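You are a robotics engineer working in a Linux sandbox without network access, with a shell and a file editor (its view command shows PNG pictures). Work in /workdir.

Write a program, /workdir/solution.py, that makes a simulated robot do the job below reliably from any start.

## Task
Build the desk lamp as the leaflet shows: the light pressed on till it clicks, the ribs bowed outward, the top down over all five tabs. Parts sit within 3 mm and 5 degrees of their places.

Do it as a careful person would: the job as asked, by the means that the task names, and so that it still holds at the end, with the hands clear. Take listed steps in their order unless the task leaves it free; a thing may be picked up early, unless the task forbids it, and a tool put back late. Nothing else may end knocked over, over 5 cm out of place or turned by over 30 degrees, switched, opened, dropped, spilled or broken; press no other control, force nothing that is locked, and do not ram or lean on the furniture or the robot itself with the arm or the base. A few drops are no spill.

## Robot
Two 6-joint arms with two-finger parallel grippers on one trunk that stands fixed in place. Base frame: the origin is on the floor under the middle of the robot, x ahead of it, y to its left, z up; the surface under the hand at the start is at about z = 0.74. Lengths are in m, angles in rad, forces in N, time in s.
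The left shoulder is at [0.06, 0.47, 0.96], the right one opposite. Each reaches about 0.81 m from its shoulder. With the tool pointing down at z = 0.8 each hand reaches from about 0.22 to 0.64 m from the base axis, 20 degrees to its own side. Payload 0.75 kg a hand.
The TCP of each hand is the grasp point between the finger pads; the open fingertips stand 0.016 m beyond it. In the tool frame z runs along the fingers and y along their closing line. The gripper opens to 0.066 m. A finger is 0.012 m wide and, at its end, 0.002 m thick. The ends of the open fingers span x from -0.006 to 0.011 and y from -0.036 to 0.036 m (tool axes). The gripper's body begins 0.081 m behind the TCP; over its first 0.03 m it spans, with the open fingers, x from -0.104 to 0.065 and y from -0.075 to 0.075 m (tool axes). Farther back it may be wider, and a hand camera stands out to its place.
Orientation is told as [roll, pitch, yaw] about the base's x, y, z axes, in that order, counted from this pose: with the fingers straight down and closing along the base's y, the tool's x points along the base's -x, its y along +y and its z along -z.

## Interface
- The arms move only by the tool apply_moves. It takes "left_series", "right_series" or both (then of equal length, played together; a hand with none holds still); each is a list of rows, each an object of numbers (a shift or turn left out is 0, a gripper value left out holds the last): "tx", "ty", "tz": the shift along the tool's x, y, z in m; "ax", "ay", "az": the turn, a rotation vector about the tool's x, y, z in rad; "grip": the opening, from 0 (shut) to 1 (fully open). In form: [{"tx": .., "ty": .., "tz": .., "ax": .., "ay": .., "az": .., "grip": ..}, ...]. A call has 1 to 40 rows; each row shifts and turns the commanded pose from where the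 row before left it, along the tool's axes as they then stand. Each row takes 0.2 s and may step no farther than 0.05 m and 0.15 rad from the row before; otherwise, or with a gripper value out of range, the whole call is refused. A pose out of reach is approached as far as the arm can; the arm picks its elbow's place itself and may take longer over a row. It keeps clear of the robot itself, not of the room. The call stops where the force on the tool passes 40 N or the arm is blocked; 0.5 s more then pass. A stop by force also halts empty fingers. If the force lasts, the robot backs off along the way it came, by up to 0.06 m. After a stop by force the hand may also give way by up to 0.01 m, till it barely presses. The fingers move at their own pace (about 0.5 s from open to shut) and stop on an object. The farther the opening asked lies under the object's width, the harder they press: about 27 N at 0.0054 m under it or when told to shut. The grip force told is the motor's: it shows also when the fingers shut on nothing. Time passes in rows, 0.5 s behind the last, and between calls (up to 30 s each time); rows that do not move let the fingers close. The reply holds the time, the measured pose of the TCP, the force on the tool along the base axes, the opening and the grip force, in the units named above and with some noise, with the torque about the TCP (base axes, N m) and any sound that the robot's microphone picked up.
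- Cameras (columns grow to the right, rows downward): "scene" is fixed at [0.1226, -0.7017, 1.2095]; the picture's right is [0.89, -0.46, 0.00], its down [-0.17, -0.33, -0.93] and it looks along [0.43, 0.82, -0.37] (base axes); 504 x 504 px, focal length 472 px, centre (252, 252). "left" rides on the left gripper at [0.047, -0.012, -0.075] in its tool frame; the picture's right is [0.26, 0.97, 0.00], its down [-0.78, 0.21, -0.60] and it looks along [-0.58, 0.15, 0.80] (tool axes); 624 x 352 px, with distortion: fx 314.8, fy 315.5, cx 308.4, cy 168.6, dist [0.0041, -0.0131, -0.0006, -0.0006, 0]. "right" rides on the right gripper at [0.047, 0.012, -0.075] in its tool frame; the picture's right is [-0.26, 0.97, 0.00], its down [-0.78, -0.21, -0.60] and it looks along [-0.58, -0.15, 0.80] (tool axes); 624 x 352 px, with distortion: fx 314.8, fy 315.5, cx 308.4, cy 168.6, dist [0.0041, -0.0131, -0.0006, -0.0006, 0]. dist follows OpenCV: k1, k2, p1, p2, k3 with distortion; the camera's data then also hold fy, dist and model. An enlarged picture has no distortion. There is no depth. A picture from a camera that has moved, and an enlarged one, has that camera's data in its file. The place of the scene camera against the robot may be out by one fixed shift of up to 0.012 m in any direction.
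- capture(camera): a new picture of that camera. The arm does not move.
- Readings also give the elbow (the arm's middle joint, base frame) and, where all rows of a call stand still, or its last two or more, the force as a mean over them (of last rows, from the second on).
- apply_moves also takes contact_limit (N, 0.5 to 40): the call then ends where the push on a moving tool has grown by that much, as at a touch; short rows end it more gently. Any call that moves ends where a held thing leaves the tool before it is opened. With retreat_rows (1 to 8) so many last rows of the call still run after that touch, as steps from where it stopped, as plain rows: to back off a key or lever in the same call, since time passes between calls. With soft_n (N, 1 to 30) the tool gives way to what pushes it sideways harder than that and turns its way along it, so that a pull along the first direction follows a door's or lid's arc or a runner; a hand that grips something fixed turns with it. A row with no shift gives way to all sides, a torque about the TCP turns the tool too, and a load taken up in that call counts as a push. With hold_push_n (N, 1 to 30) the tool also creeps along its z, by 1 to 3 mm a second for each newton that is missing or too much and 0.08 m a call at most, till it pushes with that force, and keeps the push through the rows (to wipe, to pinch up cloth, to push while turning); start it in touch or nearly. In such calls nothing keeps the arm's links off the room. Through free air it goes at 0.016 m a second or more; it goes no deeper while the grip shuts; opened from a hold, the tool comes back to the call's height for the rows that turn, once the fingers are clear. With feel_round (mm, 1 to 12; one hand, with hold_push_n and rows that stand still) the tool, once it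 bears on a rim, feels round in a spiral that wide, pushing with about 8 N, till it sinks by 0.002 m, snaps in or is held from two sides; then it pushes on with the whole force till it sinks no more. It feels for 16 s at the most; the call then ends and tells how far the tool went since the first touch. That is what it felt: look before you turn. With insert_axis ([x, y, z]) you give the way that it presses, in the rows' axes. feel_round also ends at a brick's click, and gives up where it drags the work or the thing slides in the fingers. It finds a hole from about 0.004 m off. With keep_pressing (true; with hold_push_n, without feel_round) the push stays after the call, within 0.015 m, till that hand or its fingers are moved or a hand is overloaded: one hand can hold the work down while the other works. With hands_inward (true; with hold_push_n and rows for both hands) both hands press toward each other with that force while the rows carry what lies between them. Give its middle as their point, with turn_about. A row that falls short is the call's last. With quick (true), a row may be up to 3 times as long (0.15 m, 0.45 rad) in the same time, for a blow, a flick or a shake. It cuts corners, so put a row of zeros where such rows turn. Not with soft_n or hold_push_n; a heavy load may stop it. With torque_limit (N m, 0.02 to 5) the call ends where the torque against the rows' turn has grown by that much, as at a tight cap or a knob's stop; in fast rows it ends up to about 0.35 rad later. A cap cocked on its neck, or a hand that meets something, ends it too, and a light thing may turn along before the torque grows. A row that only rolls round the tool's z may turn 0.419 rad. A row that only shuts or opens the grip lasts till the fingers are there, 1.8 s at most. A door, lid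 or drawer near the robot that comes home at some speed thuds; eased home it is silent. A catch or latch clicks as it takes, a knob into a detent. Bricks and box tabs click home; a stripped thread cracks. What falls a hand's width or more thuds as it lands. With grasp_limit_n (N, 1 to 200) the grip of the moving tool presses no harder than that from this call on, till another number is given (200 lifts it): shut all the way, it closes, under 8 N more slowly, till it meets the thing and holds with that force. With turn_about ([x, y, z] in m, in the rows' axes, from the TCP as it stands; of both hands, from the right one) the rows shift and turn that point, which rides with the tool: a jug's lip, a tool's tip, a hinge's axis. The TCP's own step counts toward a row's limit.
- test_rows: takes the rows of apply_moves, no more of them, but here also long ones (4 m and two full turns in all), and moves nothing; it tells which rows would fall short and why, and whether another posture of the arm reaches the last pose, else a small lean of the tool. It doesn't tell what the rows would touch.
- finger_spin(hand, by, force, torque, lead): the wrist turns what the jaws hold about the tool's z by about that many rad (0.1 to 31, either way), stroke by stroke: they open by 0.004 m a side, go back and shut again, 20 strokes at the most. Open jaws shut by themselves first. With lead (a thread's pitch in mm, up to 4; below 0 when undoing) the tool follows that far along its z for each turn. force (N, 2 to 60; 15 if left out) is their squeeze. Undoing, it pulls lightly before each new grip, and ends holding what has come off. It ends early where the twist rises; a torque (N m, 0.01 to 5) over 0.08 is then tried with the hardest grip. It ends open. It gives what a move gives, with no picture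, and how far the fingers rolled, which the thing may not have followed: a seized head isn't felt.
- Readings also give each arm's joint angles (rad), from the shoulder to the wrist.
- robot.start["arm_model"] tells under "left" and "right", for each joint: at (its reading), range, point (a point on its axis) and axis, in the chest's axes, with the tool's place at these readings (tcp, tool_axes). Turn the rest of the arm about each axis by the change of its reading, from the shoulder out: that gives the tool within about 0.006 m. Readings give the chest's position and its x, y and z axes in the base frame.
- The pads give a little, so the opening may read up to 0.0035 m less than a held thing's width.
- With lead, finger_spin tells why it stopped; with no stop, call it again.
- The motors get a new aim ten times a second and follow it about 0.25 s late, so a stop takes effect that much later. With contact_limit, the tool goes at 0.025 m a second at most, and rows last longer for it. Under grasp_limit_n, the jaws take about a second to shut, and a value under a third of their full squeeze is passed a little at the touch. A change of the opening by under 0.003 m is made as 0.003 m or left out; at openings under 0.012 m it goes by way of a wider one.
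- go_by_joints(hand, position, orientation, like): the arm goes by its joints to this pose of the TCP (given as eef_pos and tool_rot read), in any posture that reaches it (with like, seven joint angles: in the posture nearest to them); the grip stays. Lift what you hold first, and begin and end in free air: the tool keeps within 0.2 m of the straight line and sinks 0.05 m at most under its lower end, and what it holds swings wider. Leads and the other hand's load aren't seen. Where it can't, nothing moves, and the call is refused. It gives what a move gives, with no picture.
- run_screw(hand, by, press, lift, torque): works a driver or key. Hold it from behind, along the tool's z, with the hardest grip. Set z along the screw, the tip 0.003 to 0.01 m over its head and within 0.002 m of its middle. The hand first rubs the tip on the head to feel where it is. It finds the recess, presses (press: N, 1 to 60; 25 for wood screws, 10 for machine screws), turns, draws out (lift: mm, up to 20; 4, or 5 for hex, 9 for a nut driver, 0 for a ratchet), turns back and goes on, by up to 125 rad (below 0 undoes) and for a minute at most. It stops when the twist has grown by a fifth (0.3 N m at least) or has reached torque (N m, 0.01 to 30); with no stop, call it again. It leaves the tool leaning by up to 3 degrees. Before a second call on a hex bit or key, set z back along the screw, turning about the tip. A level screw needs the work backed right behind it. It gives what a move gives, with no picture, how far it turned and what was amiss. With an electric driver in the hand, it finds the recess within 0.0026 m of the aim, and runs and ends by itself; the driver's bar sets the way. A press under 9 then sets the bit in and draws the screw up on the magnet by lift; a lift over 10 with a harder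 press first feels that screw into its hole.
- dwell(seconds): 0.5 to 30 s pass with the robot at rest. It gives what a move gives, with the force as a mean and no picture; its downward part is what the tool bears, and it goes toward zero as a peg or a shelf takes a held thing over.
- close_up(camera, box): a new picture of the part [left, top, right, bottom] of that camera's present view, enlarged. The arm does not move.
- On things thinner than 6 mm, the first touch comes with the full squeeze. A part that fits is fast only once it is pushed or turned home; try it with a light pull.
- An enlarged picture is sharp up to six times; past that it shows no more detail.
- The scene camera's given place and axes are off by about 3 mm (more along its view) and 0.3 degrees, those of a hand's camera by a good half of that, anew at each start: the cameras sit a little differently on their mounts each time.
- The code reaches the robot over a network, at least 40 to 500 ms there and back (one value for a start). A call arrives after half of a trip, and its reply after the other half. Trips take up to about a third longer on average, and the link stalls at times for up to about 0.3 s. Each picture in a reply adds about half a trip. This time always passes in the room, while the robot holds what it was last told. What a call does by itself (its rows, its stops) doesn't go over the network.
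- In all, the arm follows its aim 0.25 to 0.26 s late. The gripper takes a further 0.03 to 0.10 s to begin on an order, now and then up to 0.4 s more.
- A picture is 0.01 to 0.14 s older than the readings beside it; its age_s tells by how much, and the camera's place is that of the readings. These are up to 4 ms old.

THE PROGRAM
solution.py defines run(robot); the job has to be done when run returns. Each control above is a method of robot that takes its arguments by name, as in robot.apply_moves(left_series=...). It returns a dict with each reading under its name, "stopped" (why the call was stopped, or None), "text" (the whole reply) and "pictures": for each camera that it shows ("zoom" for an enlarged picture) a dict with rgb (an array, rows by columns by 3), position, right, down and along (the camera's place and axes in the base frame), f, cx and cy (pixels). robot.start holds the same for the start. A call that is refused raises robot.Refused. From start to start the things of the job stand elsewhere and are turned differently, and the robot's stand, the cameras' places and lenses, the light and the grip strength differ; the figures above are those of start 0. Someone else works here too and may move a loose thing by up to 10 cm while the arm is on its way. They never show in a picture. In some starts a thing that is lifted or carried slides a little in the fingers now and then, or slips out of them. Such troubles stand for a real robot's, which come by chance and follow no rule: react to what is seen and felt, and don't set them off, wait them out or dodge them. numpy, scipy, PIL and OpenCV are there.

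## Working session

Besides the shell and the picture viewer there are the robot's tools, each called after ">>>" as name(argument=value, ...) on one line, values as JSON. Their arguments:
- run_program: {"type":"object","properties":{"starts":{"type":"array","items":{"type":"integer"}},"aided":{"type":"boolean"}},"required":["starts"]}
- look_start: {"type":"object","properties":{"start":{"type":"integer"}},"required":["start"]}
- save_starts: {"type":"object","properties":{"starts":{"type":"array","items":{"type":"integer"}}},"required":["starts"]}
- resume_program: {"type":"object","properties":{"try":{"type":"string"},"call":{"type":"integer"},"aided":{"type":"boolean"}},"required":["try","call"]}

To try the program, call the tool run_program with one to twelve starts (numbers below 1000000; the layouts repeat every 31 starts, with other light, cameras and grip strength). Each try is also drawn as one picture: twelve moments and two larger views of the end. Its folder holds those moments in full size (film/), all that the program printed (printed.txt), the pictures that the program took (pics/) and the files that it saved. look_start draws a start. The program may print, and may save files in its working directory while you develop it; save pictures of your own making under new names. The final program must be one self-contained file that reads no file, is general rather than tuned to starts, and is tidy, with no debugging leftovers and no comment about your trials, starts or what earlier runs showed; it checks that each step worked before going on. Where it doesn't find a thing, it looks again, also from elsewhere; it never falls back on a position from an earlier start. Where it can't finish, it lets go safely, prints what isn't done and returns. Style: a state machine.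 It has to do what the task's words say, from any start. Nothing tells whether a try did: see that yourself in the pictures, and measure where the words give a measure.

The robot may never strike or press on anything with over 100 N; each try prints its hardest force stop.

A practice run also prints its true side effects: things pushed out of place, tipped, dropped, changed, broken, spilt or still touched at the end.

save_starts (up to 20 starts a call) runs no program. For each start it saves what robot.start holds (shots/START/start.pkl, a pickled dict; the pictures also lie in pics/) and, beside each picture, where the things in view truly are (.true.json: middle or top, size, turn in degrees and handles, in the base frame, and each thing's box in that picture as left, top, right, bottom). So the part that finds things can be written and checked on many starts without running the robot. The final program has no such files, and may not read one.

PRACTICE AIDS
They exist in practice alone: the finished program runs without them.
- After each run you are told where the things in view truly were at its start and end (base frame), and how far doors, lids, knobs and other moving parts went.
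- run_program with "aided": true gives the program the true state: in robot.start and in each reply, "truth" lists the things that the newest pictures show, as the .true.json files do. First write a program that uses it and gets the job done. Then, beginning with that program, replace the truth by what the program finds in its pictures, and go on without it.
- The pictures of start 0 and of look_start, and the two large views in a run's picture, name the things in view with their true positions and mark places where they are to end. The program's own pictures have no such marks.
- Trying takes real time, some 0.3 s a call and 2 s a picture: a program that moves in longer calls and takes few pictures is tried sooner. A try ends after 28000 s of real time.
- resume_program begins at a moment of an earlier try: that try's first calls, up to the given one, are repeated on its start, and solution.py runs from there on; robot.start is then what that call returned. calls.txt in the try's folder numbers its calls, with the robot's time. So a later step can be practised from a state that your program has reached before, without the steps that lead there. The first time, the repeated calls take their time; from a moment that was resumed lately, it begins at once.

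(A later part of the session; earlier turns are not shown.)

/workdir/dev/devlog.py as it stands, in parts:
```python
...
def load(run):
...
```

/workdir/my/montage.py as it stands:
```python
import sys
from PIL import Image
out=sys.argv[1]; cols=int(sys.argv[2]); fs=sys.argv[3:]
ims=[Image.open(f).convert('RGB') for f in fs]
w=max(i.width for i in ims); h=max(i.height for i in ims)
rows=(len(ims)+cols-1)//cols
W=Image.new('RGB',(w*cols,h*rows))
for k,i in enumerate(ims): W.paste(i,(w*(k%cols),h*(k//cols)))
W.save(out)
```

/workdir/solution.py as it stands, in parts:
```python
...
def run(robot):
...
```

```bash
cd /workdir; ls -la --time-style=full-iso runs/010_*/log.pkl runs/010_*/solution.py | awk '{print $7,$9}'; python3 my/montage.py my/m.png 3 $(for s in 1 12 21; do ls runs/010_start$s/pics/00[1-6]*.png; done)
```

```text
09:55:23.366479027 runs/010_start1/log.pkl
09:54:27.734987002 runs/010_start1/solution.py
09:56:45.572125145 runs/010_start12/log.pkl
09:55:39.039236657 runs/010_start12/solution.py
09:55:20.008125145 runs/010_start19/log.pkl
09:54:25.648599299 runs/010_start19/solution.py
09:56:24.518800856 runs/010_start21/log.pkl
09:55:34.987329366 runs/010_start21/solution.py
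09:56:48.555402082 runs/010_start24/log.pkl
09:55:39.146405672 runs/010_start24/solution.py
09:56:35.023111858 runs/010_start26/log.pkl
09:55:35.629110580 runs/010_start26/solution.py
09:57:40.696125145 runs/010_start3/log.pkl
09:56:40.982862368 runs/010_start3/solution.py
09:55:45.728125145 runs/010_start30/log.pkl
09:54:30.207409827 runs/010_start30/solution.py
09:57:18.844782830 runs/010_start4/log.pkl
09:56:32.378980384 runs/010_start4/solution.py
09:57:26.326657240 runs/010_start5/log.pkl
09:56:38.450040377 runs/010_start5/solution.py
09:55:23.784436233 runs/010_start6/log.pkl
09:54:31.688990037 runs/010_start6/solution.py
09:57:22.187643298 runs/010_start8/log.pkl
09:56:28.401095269 runs/010_start8/solution.py
```

View /workdir/my/m.png

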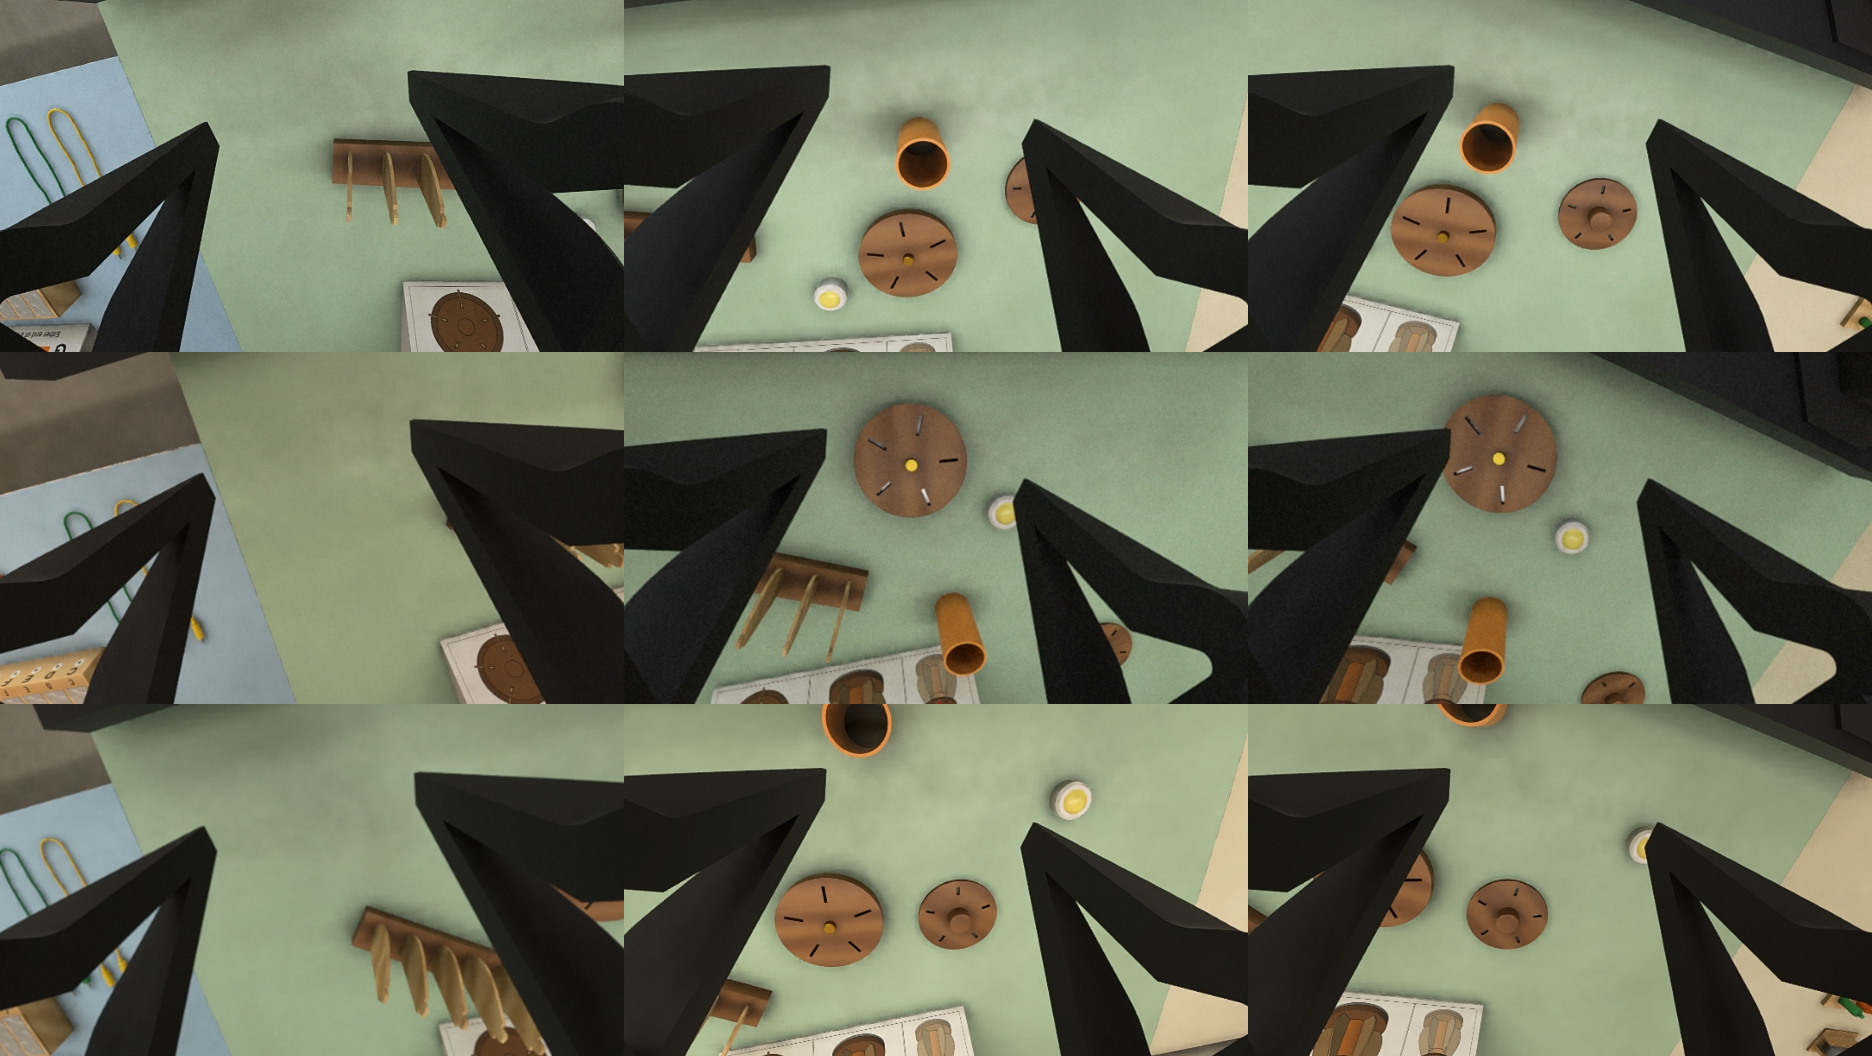

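```bash
cd /workdir; ls; ls dev runs | head -80; cat dev/p1_core.py; cat dev/devlog.py
```

```text
dev
my
pics
runs
shots
solution.py
start0
dev:
__pycache__
an1.pkl
an1.py
an2.py
an3.py
an4.py
an5.py
an6.py
devlog.py
lib0.py
p1_core.py
vis0.py

runs:
002_start1
004_start2
005_start0
006_start0
006_start22
007_start0
008_start0
009_start12
009_start15
010_start1
010_start12
010_start19
010_start21
010_start24
010_start26
010_start3
010_start30
010_start4
010_start5
010_start6
010_start8
import cv2
import numpy as np
from scipy import ndimage
from scipy.optimize import least_squares
from scipy.spatial.transform import Rotation

MM = 0.001
DEG = np.pi / 180
UP = np.array([0.0, 0.0, 1.0])
DOWNWARD = np.diag([-1.0, 1.0, -1.0])
TABLE = 0.74


class Trouble(Exception):
    """A step did not work out; the state machine decides whether to try it again."""


# ---------------------------------------------------------------- poses

def rot(vector):
    return cv2.Rodrigues(np.asarray(vector, float))[0]


def rot_x(a):
    c, s = np.cos(a), np.sin(a)
    return np.array([[1, 0, 0], [0, c, -s], [0, s, c]])


def rot_y(a):
    c, s = np.cos(a), np.sin(a)
    return np.array([[c, 0, s], [0, 1, 0], [-s, 0, c]])


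def rot_z(a):
    c, s = np.cos(a), np.sin(a)
    return np.array([[c, -s, 0], [s, c, 0], [0, 0, 1]])


def rotvec(R):
    return Rotation.from_matrix(R).as_rotvec()


def pose(R=None, p=(0, 0, 0)):
    T = np.eye(4)
    if R is not None:
        T[:3, :3] = R
    T[:3, 3] = p
    return T


def flat_pose(x, y, z, yaw=0.0):
    return pose(rot_z(yaw), (x, y, z))


def inverse(T):
    return pose(T[:3, :3].T, -T[:3, :3].T @ T[:3, 3])


def carry(T, points):
    return np.asarray(points, float) @ T[:3, :3].T + T[:3, 3]


def motion(x):
    """The pose for a shift x[:3] and a rotation vector x[3:]."""
    return pose(rot(x[3:]), x[:3])


def difference(A, B):
    """Shift and rotation vector that lead from A to B, in A's axes."""
    D = inverse(A) @ B
    return np.r_[D[:3, 3], rotvec(D[:3, :3])]


def shifted(T, by):
    return pose(T[:3, :3], T[:3, 3] + by)


def yaw_of(T):
    return np.arctan2(T[1, 0], T[0, 0])


def tilt_of(T):
    return np.arccos(np.clip(abs(T[2, 2]), 0, 1))


def wrap(angle, period=2 * np.pi):
    return (angle + period / 2) % period - period / 2


def norm(v):
    return np.linalg.norm(v, axis=-1)


def unit(v):
    return v / np.maximum(norm(v), 1e-12)[..., None]


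def tool_axes(yaw, lean=0.0):
    """Fingers down with the camera looking along yaw; lean swings the fingers that way too."""
    return rot_z(yaw) @ rot_y(-lean) @ DOWNWARD


def between(A, B, step=0.02, turn=0.1):
    """Evenly spaced poses from A (left out) to B."""
    v, d = rotvec(A[:3, :3].T @ B[:3, :3]), B[:3, 3] - A[:3, 3]
    n = max(1, int(np.ceil(max(norm(d) / step, norm(v) / turn))))
    return [pose(A[:3, :3] @ rot(v * k / n), A[:3, 3] + d * k / n) for k in range(1, n + 1)]


def camera_pose(data):
    u, _, v = np.linalg.svd(np.c_[data["right"], data["down"], data["along"]])
    return pose(u @ v, data["position"])


# ---------------------------------------------------------------- arm geometry

UPPER_ARM = np.array([0.06, 0.0, 0.3])
FOREARM, HAND = 0.3, 0.2
WRIST_REACH = 0.595
JOINT_LOW = np.array([-3.0, -1.75, 0.1, -3.0, 0.15, -2.97])
JOINT_HIGH = np.array([3.0, 1.18, 3.0, 3.0, 2.14, 2.97])


def forward(shoulder, q):
    upper = rot_z(q[0]) @ rot_y(q[1])
    fore = upper @ rot_y(q[2])
    hand = fore @ rot_z(q[3]) @ rot_y(q[4]) @ rot_z(q[5])
    return pose(hand, shoulder + upper @ UPPER_ARM + fore[:, 2] * FOREARM + hand[:, 2] * HAND)


def backward(shoulder, T):
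    """Joint angles for a tool pose, elbow up; a wrist beyond reach gives the stretched arm."""
    w = T[:3, 3] - T[:3, 2] * HAND - shoulder
    length, kink = norm(UPPER_ARM), np.arctan2(UPPER_ARM[0], UPPER_ARM[2])
    bend = np.arccos(np.clip((w @ w - length ** 2 - FOREARM ** 2) / (2 * length * FOREARM), -1, 1))
    rise = np.arctan2(FOREARM * np.sin(bend), length + FOREARM * np.cos(bend))
    q = [np.arctan2(w[1], w[0]), np.arctan2(np.hypot(w[0], w[1]), w[2]) - rise - kink, bend + kink]
    R = (rot_z(q[0]) @ rot_y(q[1] + q[2])).T @ T[:3, :3]
    return np.array(q + [np.arctan2(R[1, 2], R[0, 2]), np.arccos(np.clip(R[2, 2], -1, 1)),
                         np.arctan2(R[2, 1], -R[2, 0])])


def levers(q):
    """How far the weight beyond shoulder, elbow and wrist hangs out, as a measure of their load."""
    upper = UPPER_ARM[0] * np.cos(q[1]) + UPPER_ARM[2] * np.sin(q[1])
    fore = FOREARM * np.sin(q[1] + q[2])
    hand = 0.4 * HAND * np.sin(q[1] + q[2] + q[4])
    return np.array([0.0, upper + 0.7 * (fore + hand), fore + hand, 0.0, hand, 0.0])
"""Development-only logging wrapper around the robot."""
import pickle, json, numpy as np, glob, os
from PIL import Image
class Logged:
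    def __init__(s,robot):
        s._r=robot; s.start=robot.start; s.Refused=robot.Refused; s.log=[]; s.n=0; s.tag=''
    def __getattr__(s,name):
        f=getattr(s._r,name)
        def call(**k):
            s.n+=1
            r=f(**k)
            e={a:b for a,b in r.items() if a!='pictures'}
            e['pictures']={c:{a:b for a,b in p.items() if a!='rgb'} for c,p in (r.get('pictures') or {}).items()}
            s.log.append((s.n,name,k,e,s.tag)); return r
        return call
    def save(s):
        st={a:b for a,b in s.start.items() if a!='pictures'}
        st['pictures']={c:{a:b for a,b in p.items() if a!='rgb'} for c,p in (s.start.get('pictures') or {}).items()}
        pickle.dump((st,s.log),open('log.pkl','wb'))
def load(run):
    st,log=pickle.load(open(f'/workdir/runs/{run}/log.pkl','rb'))
    files=sorted(f for f in glob.glob(f'/workdir/runs/{run}/pics/*.png') if not os.path.basename(f).startswith('000_'))
    pics=[]; last=st
    for n,name,k,e,tag in log:
        if 'time_s' in e: last=e
        for c,p in e['pictures'].items():
            pics.append(dict(p,hand=k['camera'],tag=tag,n=n,truth=e.get('truth'),last=last,file=files[len(pics)]))
    return st,log,pics
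def rgb(p):
    if 'rgb' not in p: p['rgb']=np.array(Image.open(p['file']).convert('RGB'))
    return p
```

```bash
cd /workdir; cat solution.py; cat dev/lib0.py; cat dev/vis0.py
```

```text
import sys; sys.path.insert(0,'/workdir/dev')
from p1_core import *
from devlog import Logged
def run(robot):
    robot=Logged(robot); st=robot.start
    SH={'left':np.array([0.06,0.47,0.96]),'right':np.array([0.06,-0.47,0.96])}
    rd=lambda r,h:pose(Rotation.from_euler('xyz',r[h+'_tool_rot']).as_matrix()@DOWNWARD,r[h+'_eef_pos'])
    M={h:inverse(rd(st,h))@camera_pose(st['pictures'][h]) for h in SH}
    th={t['name']:t for t in st['truth']}
    def ok(h,T):
        q=backward(SH[h],T); return norm(T[:3,3]-T[:3,2]*HAND-SH[h])<0.595 and (q>JOINT_LOW).all() and (q<JOINT_HIGH).all()
    def go(h,T):
        q=backward(SH[h],T)*(np.array([-1,1,1,-1,1,-1]) if h=='left' else 1)
        try: robot.go_by_joints(hand=h,position=T[:3,3].tolist(),orientation=Rotation.from_matrix(T[:3,:3]@DOWNWARD).as_euler('xyz').tolist(),like=np.insert(q,2,0).tolist()); return True
        except robot.Refused as e: print('refused',h,T[:3,3],e); return False
    def look(h,c,dist,dyaw,lean,half,tag):
        yaw=np.arctan2(*(c-SH[h])[1::-1])+dyaw
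        for k in range(12):
            R=tool_axes(yaw,lean+0.07*k); aim=R@M[h][:3,:3]@unit(np.array([0,-0.12,1]))
            T=pose(R,c-aim*dist-R@M[h][:3,3])
            if ok(h,T) and T[2,3]>0.94: break
        else: return
        if not go(h,T): return
        robot.tag=tag; p=st['pictures'][h]; w=p['f']*half/dist; u,v=p['cx'],p['cy']-0.12*p['f']
        robot.close_up(camera=h,box=[int(u-w),int(max(0,v-w)),int(u+w),int(v+w)])
    try:
        go('right',pose(tool_axes(0,-0.25),[0.29,-0.33,1.08]))
        robot.tag='survey'; robot.capture(camera='right')
        for y,yaw in ((0.12,-0.35),(0.15,0.05),(0.36,0),(0.56,0)):
            go('left',pose(tool_axes(yaw,-0.25),[0.28,y,1.08])); robot.capture(camera='left')
        go('right',pose(tool_axes(0.1,-0.25),[0.28,-0.14,1.08])); robot.capture(camera='right')
        c=np.r_[th['lamp base']['centre'][:2],0.762]
        for d,dy,le in ((0.33,0,-0.1),(0.33,-0.6,0.2),(0.33,0.5,0.3)): look('right',c,d,dy,le,0.11,'base')
        ribs=[t for t in st['truth'] if t['name']=='plywood rib']; cb=np.mean([t['centre'] for t in ribs],0)
        look('right',cb,0.33,0,-0.1,0.16,'block'); look('right',cb,0.33,0.8,0.2,0.16,'block')
        go('right',pose(tool_axes(0,0),[0.3,-0.4,1.05]))
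        for d,dy,le in ((0.3,0,-0.3),(0.3,-0.9,-0.1),(0.3,0.9,-0.1),(0.38,0,0.3),(0.3,1.7,-0.1),(0.3,-1.7,-0.1)): look('left',c,d,dy,le,0.11,'base')
        for n,half in (('puck light',0.06),('shade tube',0.11),('lamp top',0.09)):
            if n in th:
                look('left',np.array(th[n]['centre']),0.3,0,-0.2,half,n.split()[1] if n!='puck light' else 'puck')
    finally: robot.save()
import numpy as np, cv2, pickle, time
from scipy.spatial.transform import Rotation as Rot
R0=np.diag([-1.,1.,-1.])
def pose(R=np.eye(3),p=(0,0,0)):
    T=np.eye(4); T[:3,:3]=R; T[:3,3]=p; return T
def inv(T):
    return pose(T[:3,:3].T,-T[:3,:3].T@T[:3,3])
def rot(v): return cv2.Rodrigues(np.asarray(v,float))[0]
def rotvec(R): return Rot.from_matrix(R).as_rotvec()
def Rz(a): return rot([0,0,a])
def Ry(a): return rot([0,a,0])
def Rx(a): return rot([a,0,0])
def from_rpy(p,rpy): return pose(Rot.from_euler('xyz',rpy).as_matrix()@R0,p)
def to_rpy(T): return Rot.from_matrix(T[:3,:3]@R0).as_euler('xyz')
def ortho(M):
    u,s,v=np.linalg.svd(M); return u@v
def unit(v): v=np.asarray(v,float); return v/np.linalg.norm(v)
def apply(T,P): return np.asarray(P,float)@T[:3,:3].T+T[:3,3]
J6=[0,1,3,4,5,6]
class Kin:
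    def __init__(s,start,hand):
        m=start['arm_model'][hand]
        C=pose(ortho(np.array(start['chest axes']).T),start['chest position'])
        C=pose(np.eye(3),[0,0,0.96])
        s.q0=np.array(m['at'])[J6]; s.range=np.array(m['range'])[J6]
        s.pt=apply(C,np.array(m['point'])[J6]); s.ax=np.array([unit(a) for a in np.array(m['axis'])[J6]])@C[:3,:3].T
        s.T0=C@pose(ortho(np.array(m['tool_axes']).T),m['tcp'])
    def chain(s,q):
        T=np.eye(4); P=[];A=[]
        for p,a,d in zip(s.pt,s.ax,q-s.q0):
            P.append(apply(T,p)); A.append(T[:3,:3]@a)
            R=rot(a*d); T=T@pose(R,p-R@p)
        return T@s.T0,np.array(P),np.array(A)
    def fk(s,q): return s.chain(q)[0]
    def jac(s,q):
        T,P,A=s.chain(q)
        return T,np.vstack([np.cross(A,T[:3,3]-P).T,A.T])
    def ik(s,T,q,n=40):
        q=np.array(q,float)
        for i in range(n):
            F,J=s.jac(q)
            e=np.r_[T[:3,3]-F[:3,3],rotvec(T[:3,:3]@F[:3,:3].T)]
            if np.abs(e).max()<1e-6: return q,True
            d=J.T@np.linalg.solve(J@J.T+1e-6*np.eye(6),e)
            q+=d*min(1,0.4/np.abs(d).max())
        return q,False
class Cam:
    def __init__(s,p):
        s.rgb=p['rgb']; s.f=p['f']; s.fy=p.get('fy',p['f']); s.cx=p['cx']; s.cy=p['cy']
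        s.dist=np.array(p.get('dist',np.zeros(5)),float)
        s.T=pose(ortho(np.c_[p['right'],p['down'],p['along']]),p['position'])
    def proj_c(s,X):
        x=X[...,0]/X[...,2]; y=X[...,1]/X[...,2]
        k1,k2,p1,p2,k3=s.dist; r2=x*x+y*y; g=1+r2*(k1+r2*(k2+r2*k3))
        return np.stack([s.f*(x*g+2*p1*x*y+p2*(r2+2*x*x))+s.cx, s.fy*(y*g+p1*(r2+2*y*y)+2*p2*x*y)+s.cy],-1)
    def proj(s,P,T=None): return s.proj_c(apply(inv(s.T if T is None else T),P))
    def ray_c(s,uv):
        uv=np.asarray(uv,float)
        x=(uv[...,0]-s.cx)/s.f; y=(uv[...,1]-s.cy)/s.fy
        d=np.stack([x,y,np.ones_like(x)],-1)
        if s.dist.any():
            for _ in range(3):
                e=s.proj_c(d)-uv; d[...,0]-=e[...,0]/s.f; d[...,1]-=e[...,1]/s.fy
        return d
    def hit(s,uv,z,T=None):
        T=s.T if T is None else T
        d=s.ray_c(uv)@T[:3,:3].T
        return T[:3,3]+d*((z-T[2,3])/d[...,2])[...,None]
class Bot:
    def __init__(s,robot):
        s.r=robot; s.last=robot.start
        m=robot.start if 'arm_model' in robot.start else pickle.load(open('/workdir/shots/0/start.pkl','rb'))
        s.kin={h:Kin(m,h) for h in ('left','right')}
        s.cmd={h:s.T(h) for h in ('left','right')}
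        s.log=[]
        m=pickle.load(open('/workdir/shots/0/start.pkl','rb'))
        s.mount={h:inv(from_rpy(m[h+'_eef_pos'],m[h+'_tool_rot']))@Cam(m['pictures'][h]).T for h in ('left','right')}
    def T(s,h): return from_rpy(s.last[h+'_eef_pos'],s.last[h+'_tool_rot'])
    def q(s,h): return np.array(s.last[h+'_joint angles'])[J6]
    def take(s,r,tag=''):
        s.last=r; s.log.append((tag,{k:v for k,v in r.items() if k!='pictures'},{h:s.cmd[h].copy() for h in s.cmd}))
        if r['stopped']: print('STOPPED',r['stopped'])
        return r
    def jump(s,h,T,like=None):
        k={} if like is None else {'like':[float(x) for x in np.insert(like,2,0)]}
        r=s.r.go_by_joints(hand=h,position=[float(x) for x in T[:3,3]],orientation=[float(x) for x in to_rpy(T)],**k)
        s.cmd[h]=T.copy(); return s.take(r,'jump')
    def rows(s,h,path,grip=None):
        out=[]; T=s.cmd[h]
        for P in path:
            D=inv(T)@P; v=rotvec(D[:3,:3])
            row=dict(zip(['tx','ty','tz','ax','ay','az'],[float(x) for x in np.r_[D[:3,3],v]]))
            if grip is not None: row['grip']=grip
            out.append(row); T=P
        return out
    def line(s,A,B,step=0.03,turn=0.12):
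        v=rotvec(A[:3,:3].T@B[:3,:3]); d=B[:3,3]-A[:3,3]
        n=max(1,int(np.ceil(max(np.linalg.norm(d)/step,np.linalg.norm(v)/turn))))
        return [pose(A[:3,:3]@rot(v*k/n),A[:3,3]+d*k/n) for k in range(1,n+1)]
    def play(s,h,path,grip=None,tag='play',**k):
        for i in range(0,len(path),40):
            rows=s.rows(h,path[i:i+40],grip)
            r=s.r.apply_moves(**{h+'_series':rows},**k); s.cmd[h]=path[i:i+40][-1].copy(); s.take(r,tag)
        return r
    def move(s,h,T,step=0.03,turn=0.12,grip=None,**k):
        return s.play(h,s.line(s.cmd[h],T,step,turn),grip,**k)
    def grip(s,h,g,**k): return s.play(h,[s.cmd[h]],g,**k)
    def snap(s,h,box=None,tag=''):
        r=s.r.capture(camera=h) if box is None else s.r.close_up(camera=h,box=[int(round(b)) for b in box])
        p=r['pictures'][h if box is None else 'zoom']
        s.log.append(('pic',dict(p,hand=h,tag=tag,truth=r.get('truth')),{k:v for k,v in s.last.items() if k!='pictures'},{h:s.cmd[h].copy() for h in s.cmd}))
        return Cam(p)
    def save(s): pickle.dump(s.log,open('log.pkl','wb'))
    def look_pose(s,h,target,dist,yaw,tilt):
        """tool pose whose camera looks at target from dist; tilt = tool pitch outward"""
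        R=Rz(yaw)@Ry(-tilt)@R0
        M=s.mount[h]; al=R@M[:3,2]
        return pose(R,np.array(target)-al*dist-R@M[:3,3])
BAND=np.array([0.0045,0.015,0.012,0.006,0.007,0.009])
def qread(b,h): return b.kin[h].ik(b.T(h),b.q(h))[0]
def qcmd(b,h): return b.kin[h].ik(b.cmd[h],b.q(h))[0]
def dither(b,h,qc,amps=(1.3,-1.15,1.0,-0.85,0.7,-0.55,0),grip=None):
    K=b.kin[h]
    path=b.line(b.cmd[h],K.fk(qc))+[K.fk(qc+a*BAND) for a in amps]
    return b.play(h,path,grip,tag='dither')
def settle(b,h,T,n=3,pr=False,**k):
    K=b.kin[h]; qt,_=K.ik(T,b.q(h)); off=np.array([0,-0.022,-0.008,0,0,0])
    for i in range(n):
        dither(b,h,qt+off,**k); e=qt-qread(b,h); off=off+e
        if pr: print('   err mm',np.round((T[:3,3]-b.T(h)[:3,3])*1000,1),'joint mrad',np.round(e*1000,1),'off',np.round(off*1000,1))
from lib0 import *
from scipy.optimize import least_squares
from scipy import ndimage as ndi
def sample(img,uv):
    m=uv.reshape(-1,1,2).astype(np.float32)
    n=len(m); out=[]
    for i in range(0,n,30000):
        out.append(cv2.remap(img,m[i:i+30000,:,0]-0.5,m[i:i+30000,:,1]-0.5,cv2.INTER_LINEAR,borderMode=cv2.BORDER_REPLICATE)[:,0])
    o=np.concatenate(out)
    return o.reshape(uv.shape[:-1]+img.shape[2:])
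def exp6(x): return pose(rot(x[3:]),x[:3])
def base_model(rin=0.037,rout=0.061,w=0.0044,R=0.072):
    P=[];N=[];K=[]
    for k in range(5):
        M=Rz(k*2*np.pi/5)
        for r in np.linspace(0.040,0.058,10):
            for s in (-1,1): P.append(M@[r,s*w/2,0]); N.append(M@[0,-s,0]); K.append(0)
        for y in (-0.0008,0,0.0008):
            P.append(M@[rin,y,0]); N.append(M@[1,0,0]); K.append(1)
            P.append(M@[rout,y,0]); N.append(M@[-1,0,0]); K.append(2)
    for a in np.arange(120)*2*np.pi/120:
        n=np.array([np.cos(a),np.sin(a),0]); P.append(R*n); N.append(n); K.append(3)
    return np.array(P),np.array(N),np.array(K)
def search(img,uv,n,rng):
    t=np.arange(-rng,rng+0.01,0.5)
    pr=sample(img,uv[:,None,:]+t[None,:,None]*n[:,None,:])
    g=-ndi.gaussian_filter1d(pr,1.6,axis=1,order=1,mode='nearest')*2
    i=np.clip(g.argmax(1),1,len(t)-2); r=np.arange(len(i))
    a,b,c=g[r,i-1],g[r,i],g[r,i+1]
    d=np.clip(0.5*(a-c)/np.minimum(a-2*b+c,-1e-9),-1,1)
    return t[i]+d*0.5,b
def init_base(cam):
    im=cv2.GaussianBlur(cam.rgb.astype(np.float32),(0,0),1)
    red=(im[...,0]-im[...,1])/(im.sum(2)+20)
    m=((red>0.05)&(im[...,0]-im[...,1]>12)).astype(np.uint8)
    n,l,st,ce=cv2.connectedComponentsWithStats(m)
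    k=1+np.argmax(st[1:,4]*np.exp(-((ce[1:,0]-312)/150)**2)); mm=l==k
    holes=ndi.binary_fill_holes(mm)&~mm
    n,l,st,ce=cv2.connectedComponentsWithStats(holes.astype(np.uint8))
    ce=ce[1:]+0.5; a=st[1:,4]; el=[]
    for j in range(1,n):
        yx=np.argwhere(l==j); ev=np.linalg.eigvalsh(np.cov(yx.T)) if len(yx)>10 else [1,1]; el.append(ev[1]/ev[0])
    ok=(np.array(el)>4)&(a>25); ce=ce[ok]
    if len(ce)<4: print(len(ce),el,a); return None
    X=cam.hit(ce,0.762); s=np.linalg.lstsq(np.c_[2*X[:,:2],np.ones(len(X))],(X[:,:2]**2).sum(1),rcond=None)[0]; c=np.r_[s[:2],0.762]; ang=np.arctan2(*(X-c)[:,1::-1].T); o=np.argsort(ang)
    yaw=np.angle(np.exp(5j*ang).sum())/5
    return pose(Rz(yaw),c)
def fit_base(cam,Tw,model):
    P,N,K=model
    T=inv(cam.T)@Tw
    im=cam.rgb.astype(np.float32); ch=im[...,0]-im[...,2]*0.5-im[...,1]*0.5
    for rng in (8,6,4,3,2.5,2.5):
        X=apply(T,P); uv=cam.proj_c(X)
        tan=np.cross([0,0,1],N); d=cam.proj_c(apply(T,P+tan*1e-4))-uv; n=np.c_[d[:,1],-d[:,0]]; n/=np.linalg.norm(n,axis=1)[:,None]
        n*=np.sign(((cam.proj_c(apply(T,P+N*1e-4))-uv)*n).sum(1))[:,None]
        off,s=search(ch,uv,n,rng)
        eye=inv(T)[:3,3]; facing=((eye-P)*N).sum(1)>0
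        ok=(s>3)&(uv>4).all(1)&(uv<np.array(ch.shape[::-1])-4).all(1)&~((K==3)&facing)
        tgt=uv+n*off[:,None]
        f=lambda x:(((cam.proj_c(apply(T@exp6(x),P))-tgt)*n).sum(1))[ok]
        r=least_squares(f,np.zeros(6),loss='soft_l1',f_scale=0.3 if rng<5 else 2); T=T@exp6(r.x)
    return T,(tgt[ok],n[ok],ok),r.fun
```

```bash
cd /workdir; ls runs/010_start1/pics | head -60; cat runs/010_start1/printed.txt | head; python3 - <<'E'
import sys; sys.path.insert(0,'dev')
from devlog import *
st,log,pics=load('010_start1')
for p in pics: print(p['n'],p['hand'],p['tag'],round(p['f']),p['file'][-16:])
for t in st['truth']: print(t)
print(st.keys())
print(log[0][3]['text'])
E
```

```text
000_left.json
000_left.png
000_right.json
000_right.png
000_scene.json
000_scene.png
002_right.json
002_right.png
004_left.json
004_left.png
006_left.json
006_left.png
009_left.json
009_left.png
011_left.json
011_left.png
013_right.json
013_right.png
016_zoom.json
016_zoom.png
018_zoom.json
018_zoom.png
020_zoom.json
020_zoom.png
024_zoom.json
024_zoom.png
026_zoom.json
026_zoom.png
029_zoom.json
029_zoom.png
031_zoom.json
031_zoom.png
033_zoom.json
033_zoom.png
2 right survey 315 cs/002_right.png
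4 left survey 315 ics/004_left.png
6 left survey 315 ics/006_left.png
8 left survey 315 ics/009_left.png
10 left survey 315 ics/011_left.png
12 right survey 315 cs/013_right.png
14 right base 526 ics/016_zoom.png
16 right block 390 ics/018_zoom.png
18 right block 390 ics/020_zoom.png
21 left base 478 ics/024_zoom.png
23 left base 478 ics/026_zoom.png
25 left base 607 ics/029_zoom.png
27 left tube 478 ics/031_zoom.png
29 left top 585 ics/033_zoom.png
{'name': 'lamp base', 'centre': [0.53, 0.079, 0.756], 'size': [0.144, 0.144, 0.033], 'yaw': -87.0, 'tilt': 0, 'foot_top_z': [0.74, 0.773]}
{'name': 'shade tube', 'centre': [0.359, 0.116, 0.795], 'size': [0.056, 0.056, 0.111], 'yaw': -89.0, 'tilt': 0, 'foot_top_z': [0.74, 0.851]}
{'name': 'plywood rib', 'centre': [0.466, -0.159, 0.816], 'size': [0.046, 0.004, 0.143], 'yaw': 168.0, 'tilt': 0, 'foot_top_z': [0.744, 0.887]}
{'name': 'plywood rib', 'centre': [0.456, -0.204, 0.816], 'size': [0.046, 0.004, 0.143], 'yaw': 168.0, 'tilt': 0, 'foot_top_z': [0.744, 0.887]}
{'name': 'plywood rib', 'centre': [0.447, -0.249, 0.816], 'size': [0.046, 0.004, 0.143], 'yaw': 168.0, 'tilt': 0, 'foot_top_z': [0.744, 0.887]}
{'name': 'plywood rib', 'centre': [0.437, -0.294, 0.816], 'size': [0.046, 0.004, 0.143], 'yaw': 168.0, 'tilt': 0, 'foot_top_z': [0.744, 0.887]}
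{'name': 'plywood rib', 'centre': [0.428, -0.339, 0.816], 'size': [0.046, 0.004, 0.143], 'yaw': 168.0, 'tilt': 0, 'foot_top_z': [0.744, 0.887]}
{'name': 'lamp top', 'centre': [0.456, 0.291, 0.753], 'size': [0.12, 0.12, 0.026], 'yaw': -80.0, 'tilt': 0, 'foot_top_z': [0.74, 0.766]}
{'name': 'puck light', 'centre': [0.587, -0.049, 0.753], 'size': [0.049, 0.049, 0.027], 'yaw': -113.0, 'tilt': 0, 'foot_top_z': [0.74, 0.767]}
{'name': 'slotted block', 'centre': [0.453, -0.251, 0.75], 'size': [0.23, 0.06, 0.02], 'yaw': -102.0, 'tilt': 0, 'foot_top_z': [0.74, 0.76]}
dict_keys(['stopped', 'text', 'time_s', 'left_eef_pos', 'left_tool_rot', 'left_wrist_force', 'left_moment', 'left_grip_width', 'left_gripper_force', 'left_joint angles', 'left_elbow', 'right_eef_pos', 'right_tool_rot', 'right_wrist_force', 'right_moment', 'right_grip_width', 'right_gripper_force', 'right_joint angles', 'right_elbow', 'chest position', 'chest axes', 'truth', 'arm_model', 'pictures'])
time_s: 1.2
left_eef_pos: [0.3487, 0.0509, 0.9545]
left_tool_rot: [0.021, 0.014, -0.003]
left_wrist_force: [0.7, -0.3, 1.2]
left_moment: [0.02, 0.03, 0.0]
left_grip_width: 0.066
left_gripper_force: 0.1
left_joint angles: [0.967, 0.583, 0.0, 1.068, 0.0, 1.517, 0.963]
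left_elbow: [0.182, 0.2929, 1.1781]
right_eef_pos: [0.2927, -0.3277, 1.0738]
right_tool_rot: [-0.014, 0.262, -0.007]
right_wrist_force: [2.8, 1.2, 0.5]
right_moment: [-0.02, -0.05, -0.04]
right_grip_width: 0.066
right_gripper_force: 0.1
right_joint angles: [0.471, -0.133, 0.0, 1.698, 0.11, 1.815, 0.489]
right_elbow: [0.0769, -0.461, 1.2647]
chest position: [-0.0, 0.0001, 0.9599]
chest axes: [[1.0, 0.0, 0.0], [0.0, 1.0, 0.0], [0.0, 0.0, 1.0]]
```

View /workdir/start0/pics/000_scene.png

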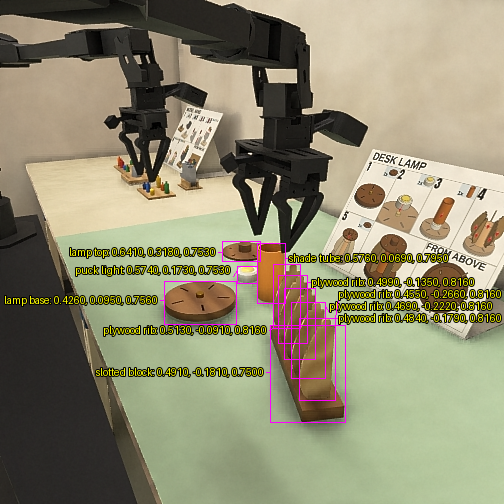

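```bash
cd /workdir; cat my/montage.py; python3 my/montage.py my/m1.png 3 runs/010_start3/pics/004_left.png runs/010_start4/pics/006_left.png runs/010_start5/pics/006_left.png runs/010_start6/pics/004_left.png runs/010_start8/pics/006_left.png runs/010_start19/pics/004_left.png runs/010_start24/pics/006_left.png runs/010_start26/pics/006_left.png runs/010_start30/pics/006_left.png
```

```text
import sys
from PIL import Image
out=sys.argv[1]; cols=int(sys.argv[2]); fs=sys.argv[3:]
ims=[Image.open(f).convert('RGB') for f in fs]
w=max(i.width for i in ims); h=max(i.height for i in ims)
rows=(len(ims)+cols-1)//cols
W=Image.new('RGB',(w*cols,h*rows))
for k,i in enumerate(ims): W.paste(i,(w*(k%cols),h*(k//cols)))
W.save(out)Traceback (most recent call last):
  File "/workdir/my/montage.py", line 4, in <module>
    ims=[Image.open(f).convert('RGB') for f in fs]
         ~~~~~~~~~~^^^
    fp = builtins.open(filename, "rb")
FileNotFoundError: [Errno 2] No such file or directory: 'runs/010_start30/pics/006_left.png'
```

View /workdir/my/m1.png

```text
The path /workdir/my/m1.png does not exist. Please provide a valid path.
```

```bash
cd /workdir; python3 - <<'E'
import sys; sys.path.insert(0,'dev')
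from devlog import *
import subprocess
fs=[]
for s,k in ((3,1),(4,2),(5,2),(6,1),(8,2),(19,1),(24,2),(26,3),(30,2)):
    st,log,pics=load(f'010_start{s}'); fs.append([p for p in pics if p['tag']=='survey'][k]['file'])
subprocess.run(['python3','my/montage.py','my/m1.png','3']+fs)
E
```

```text
(no output)
```

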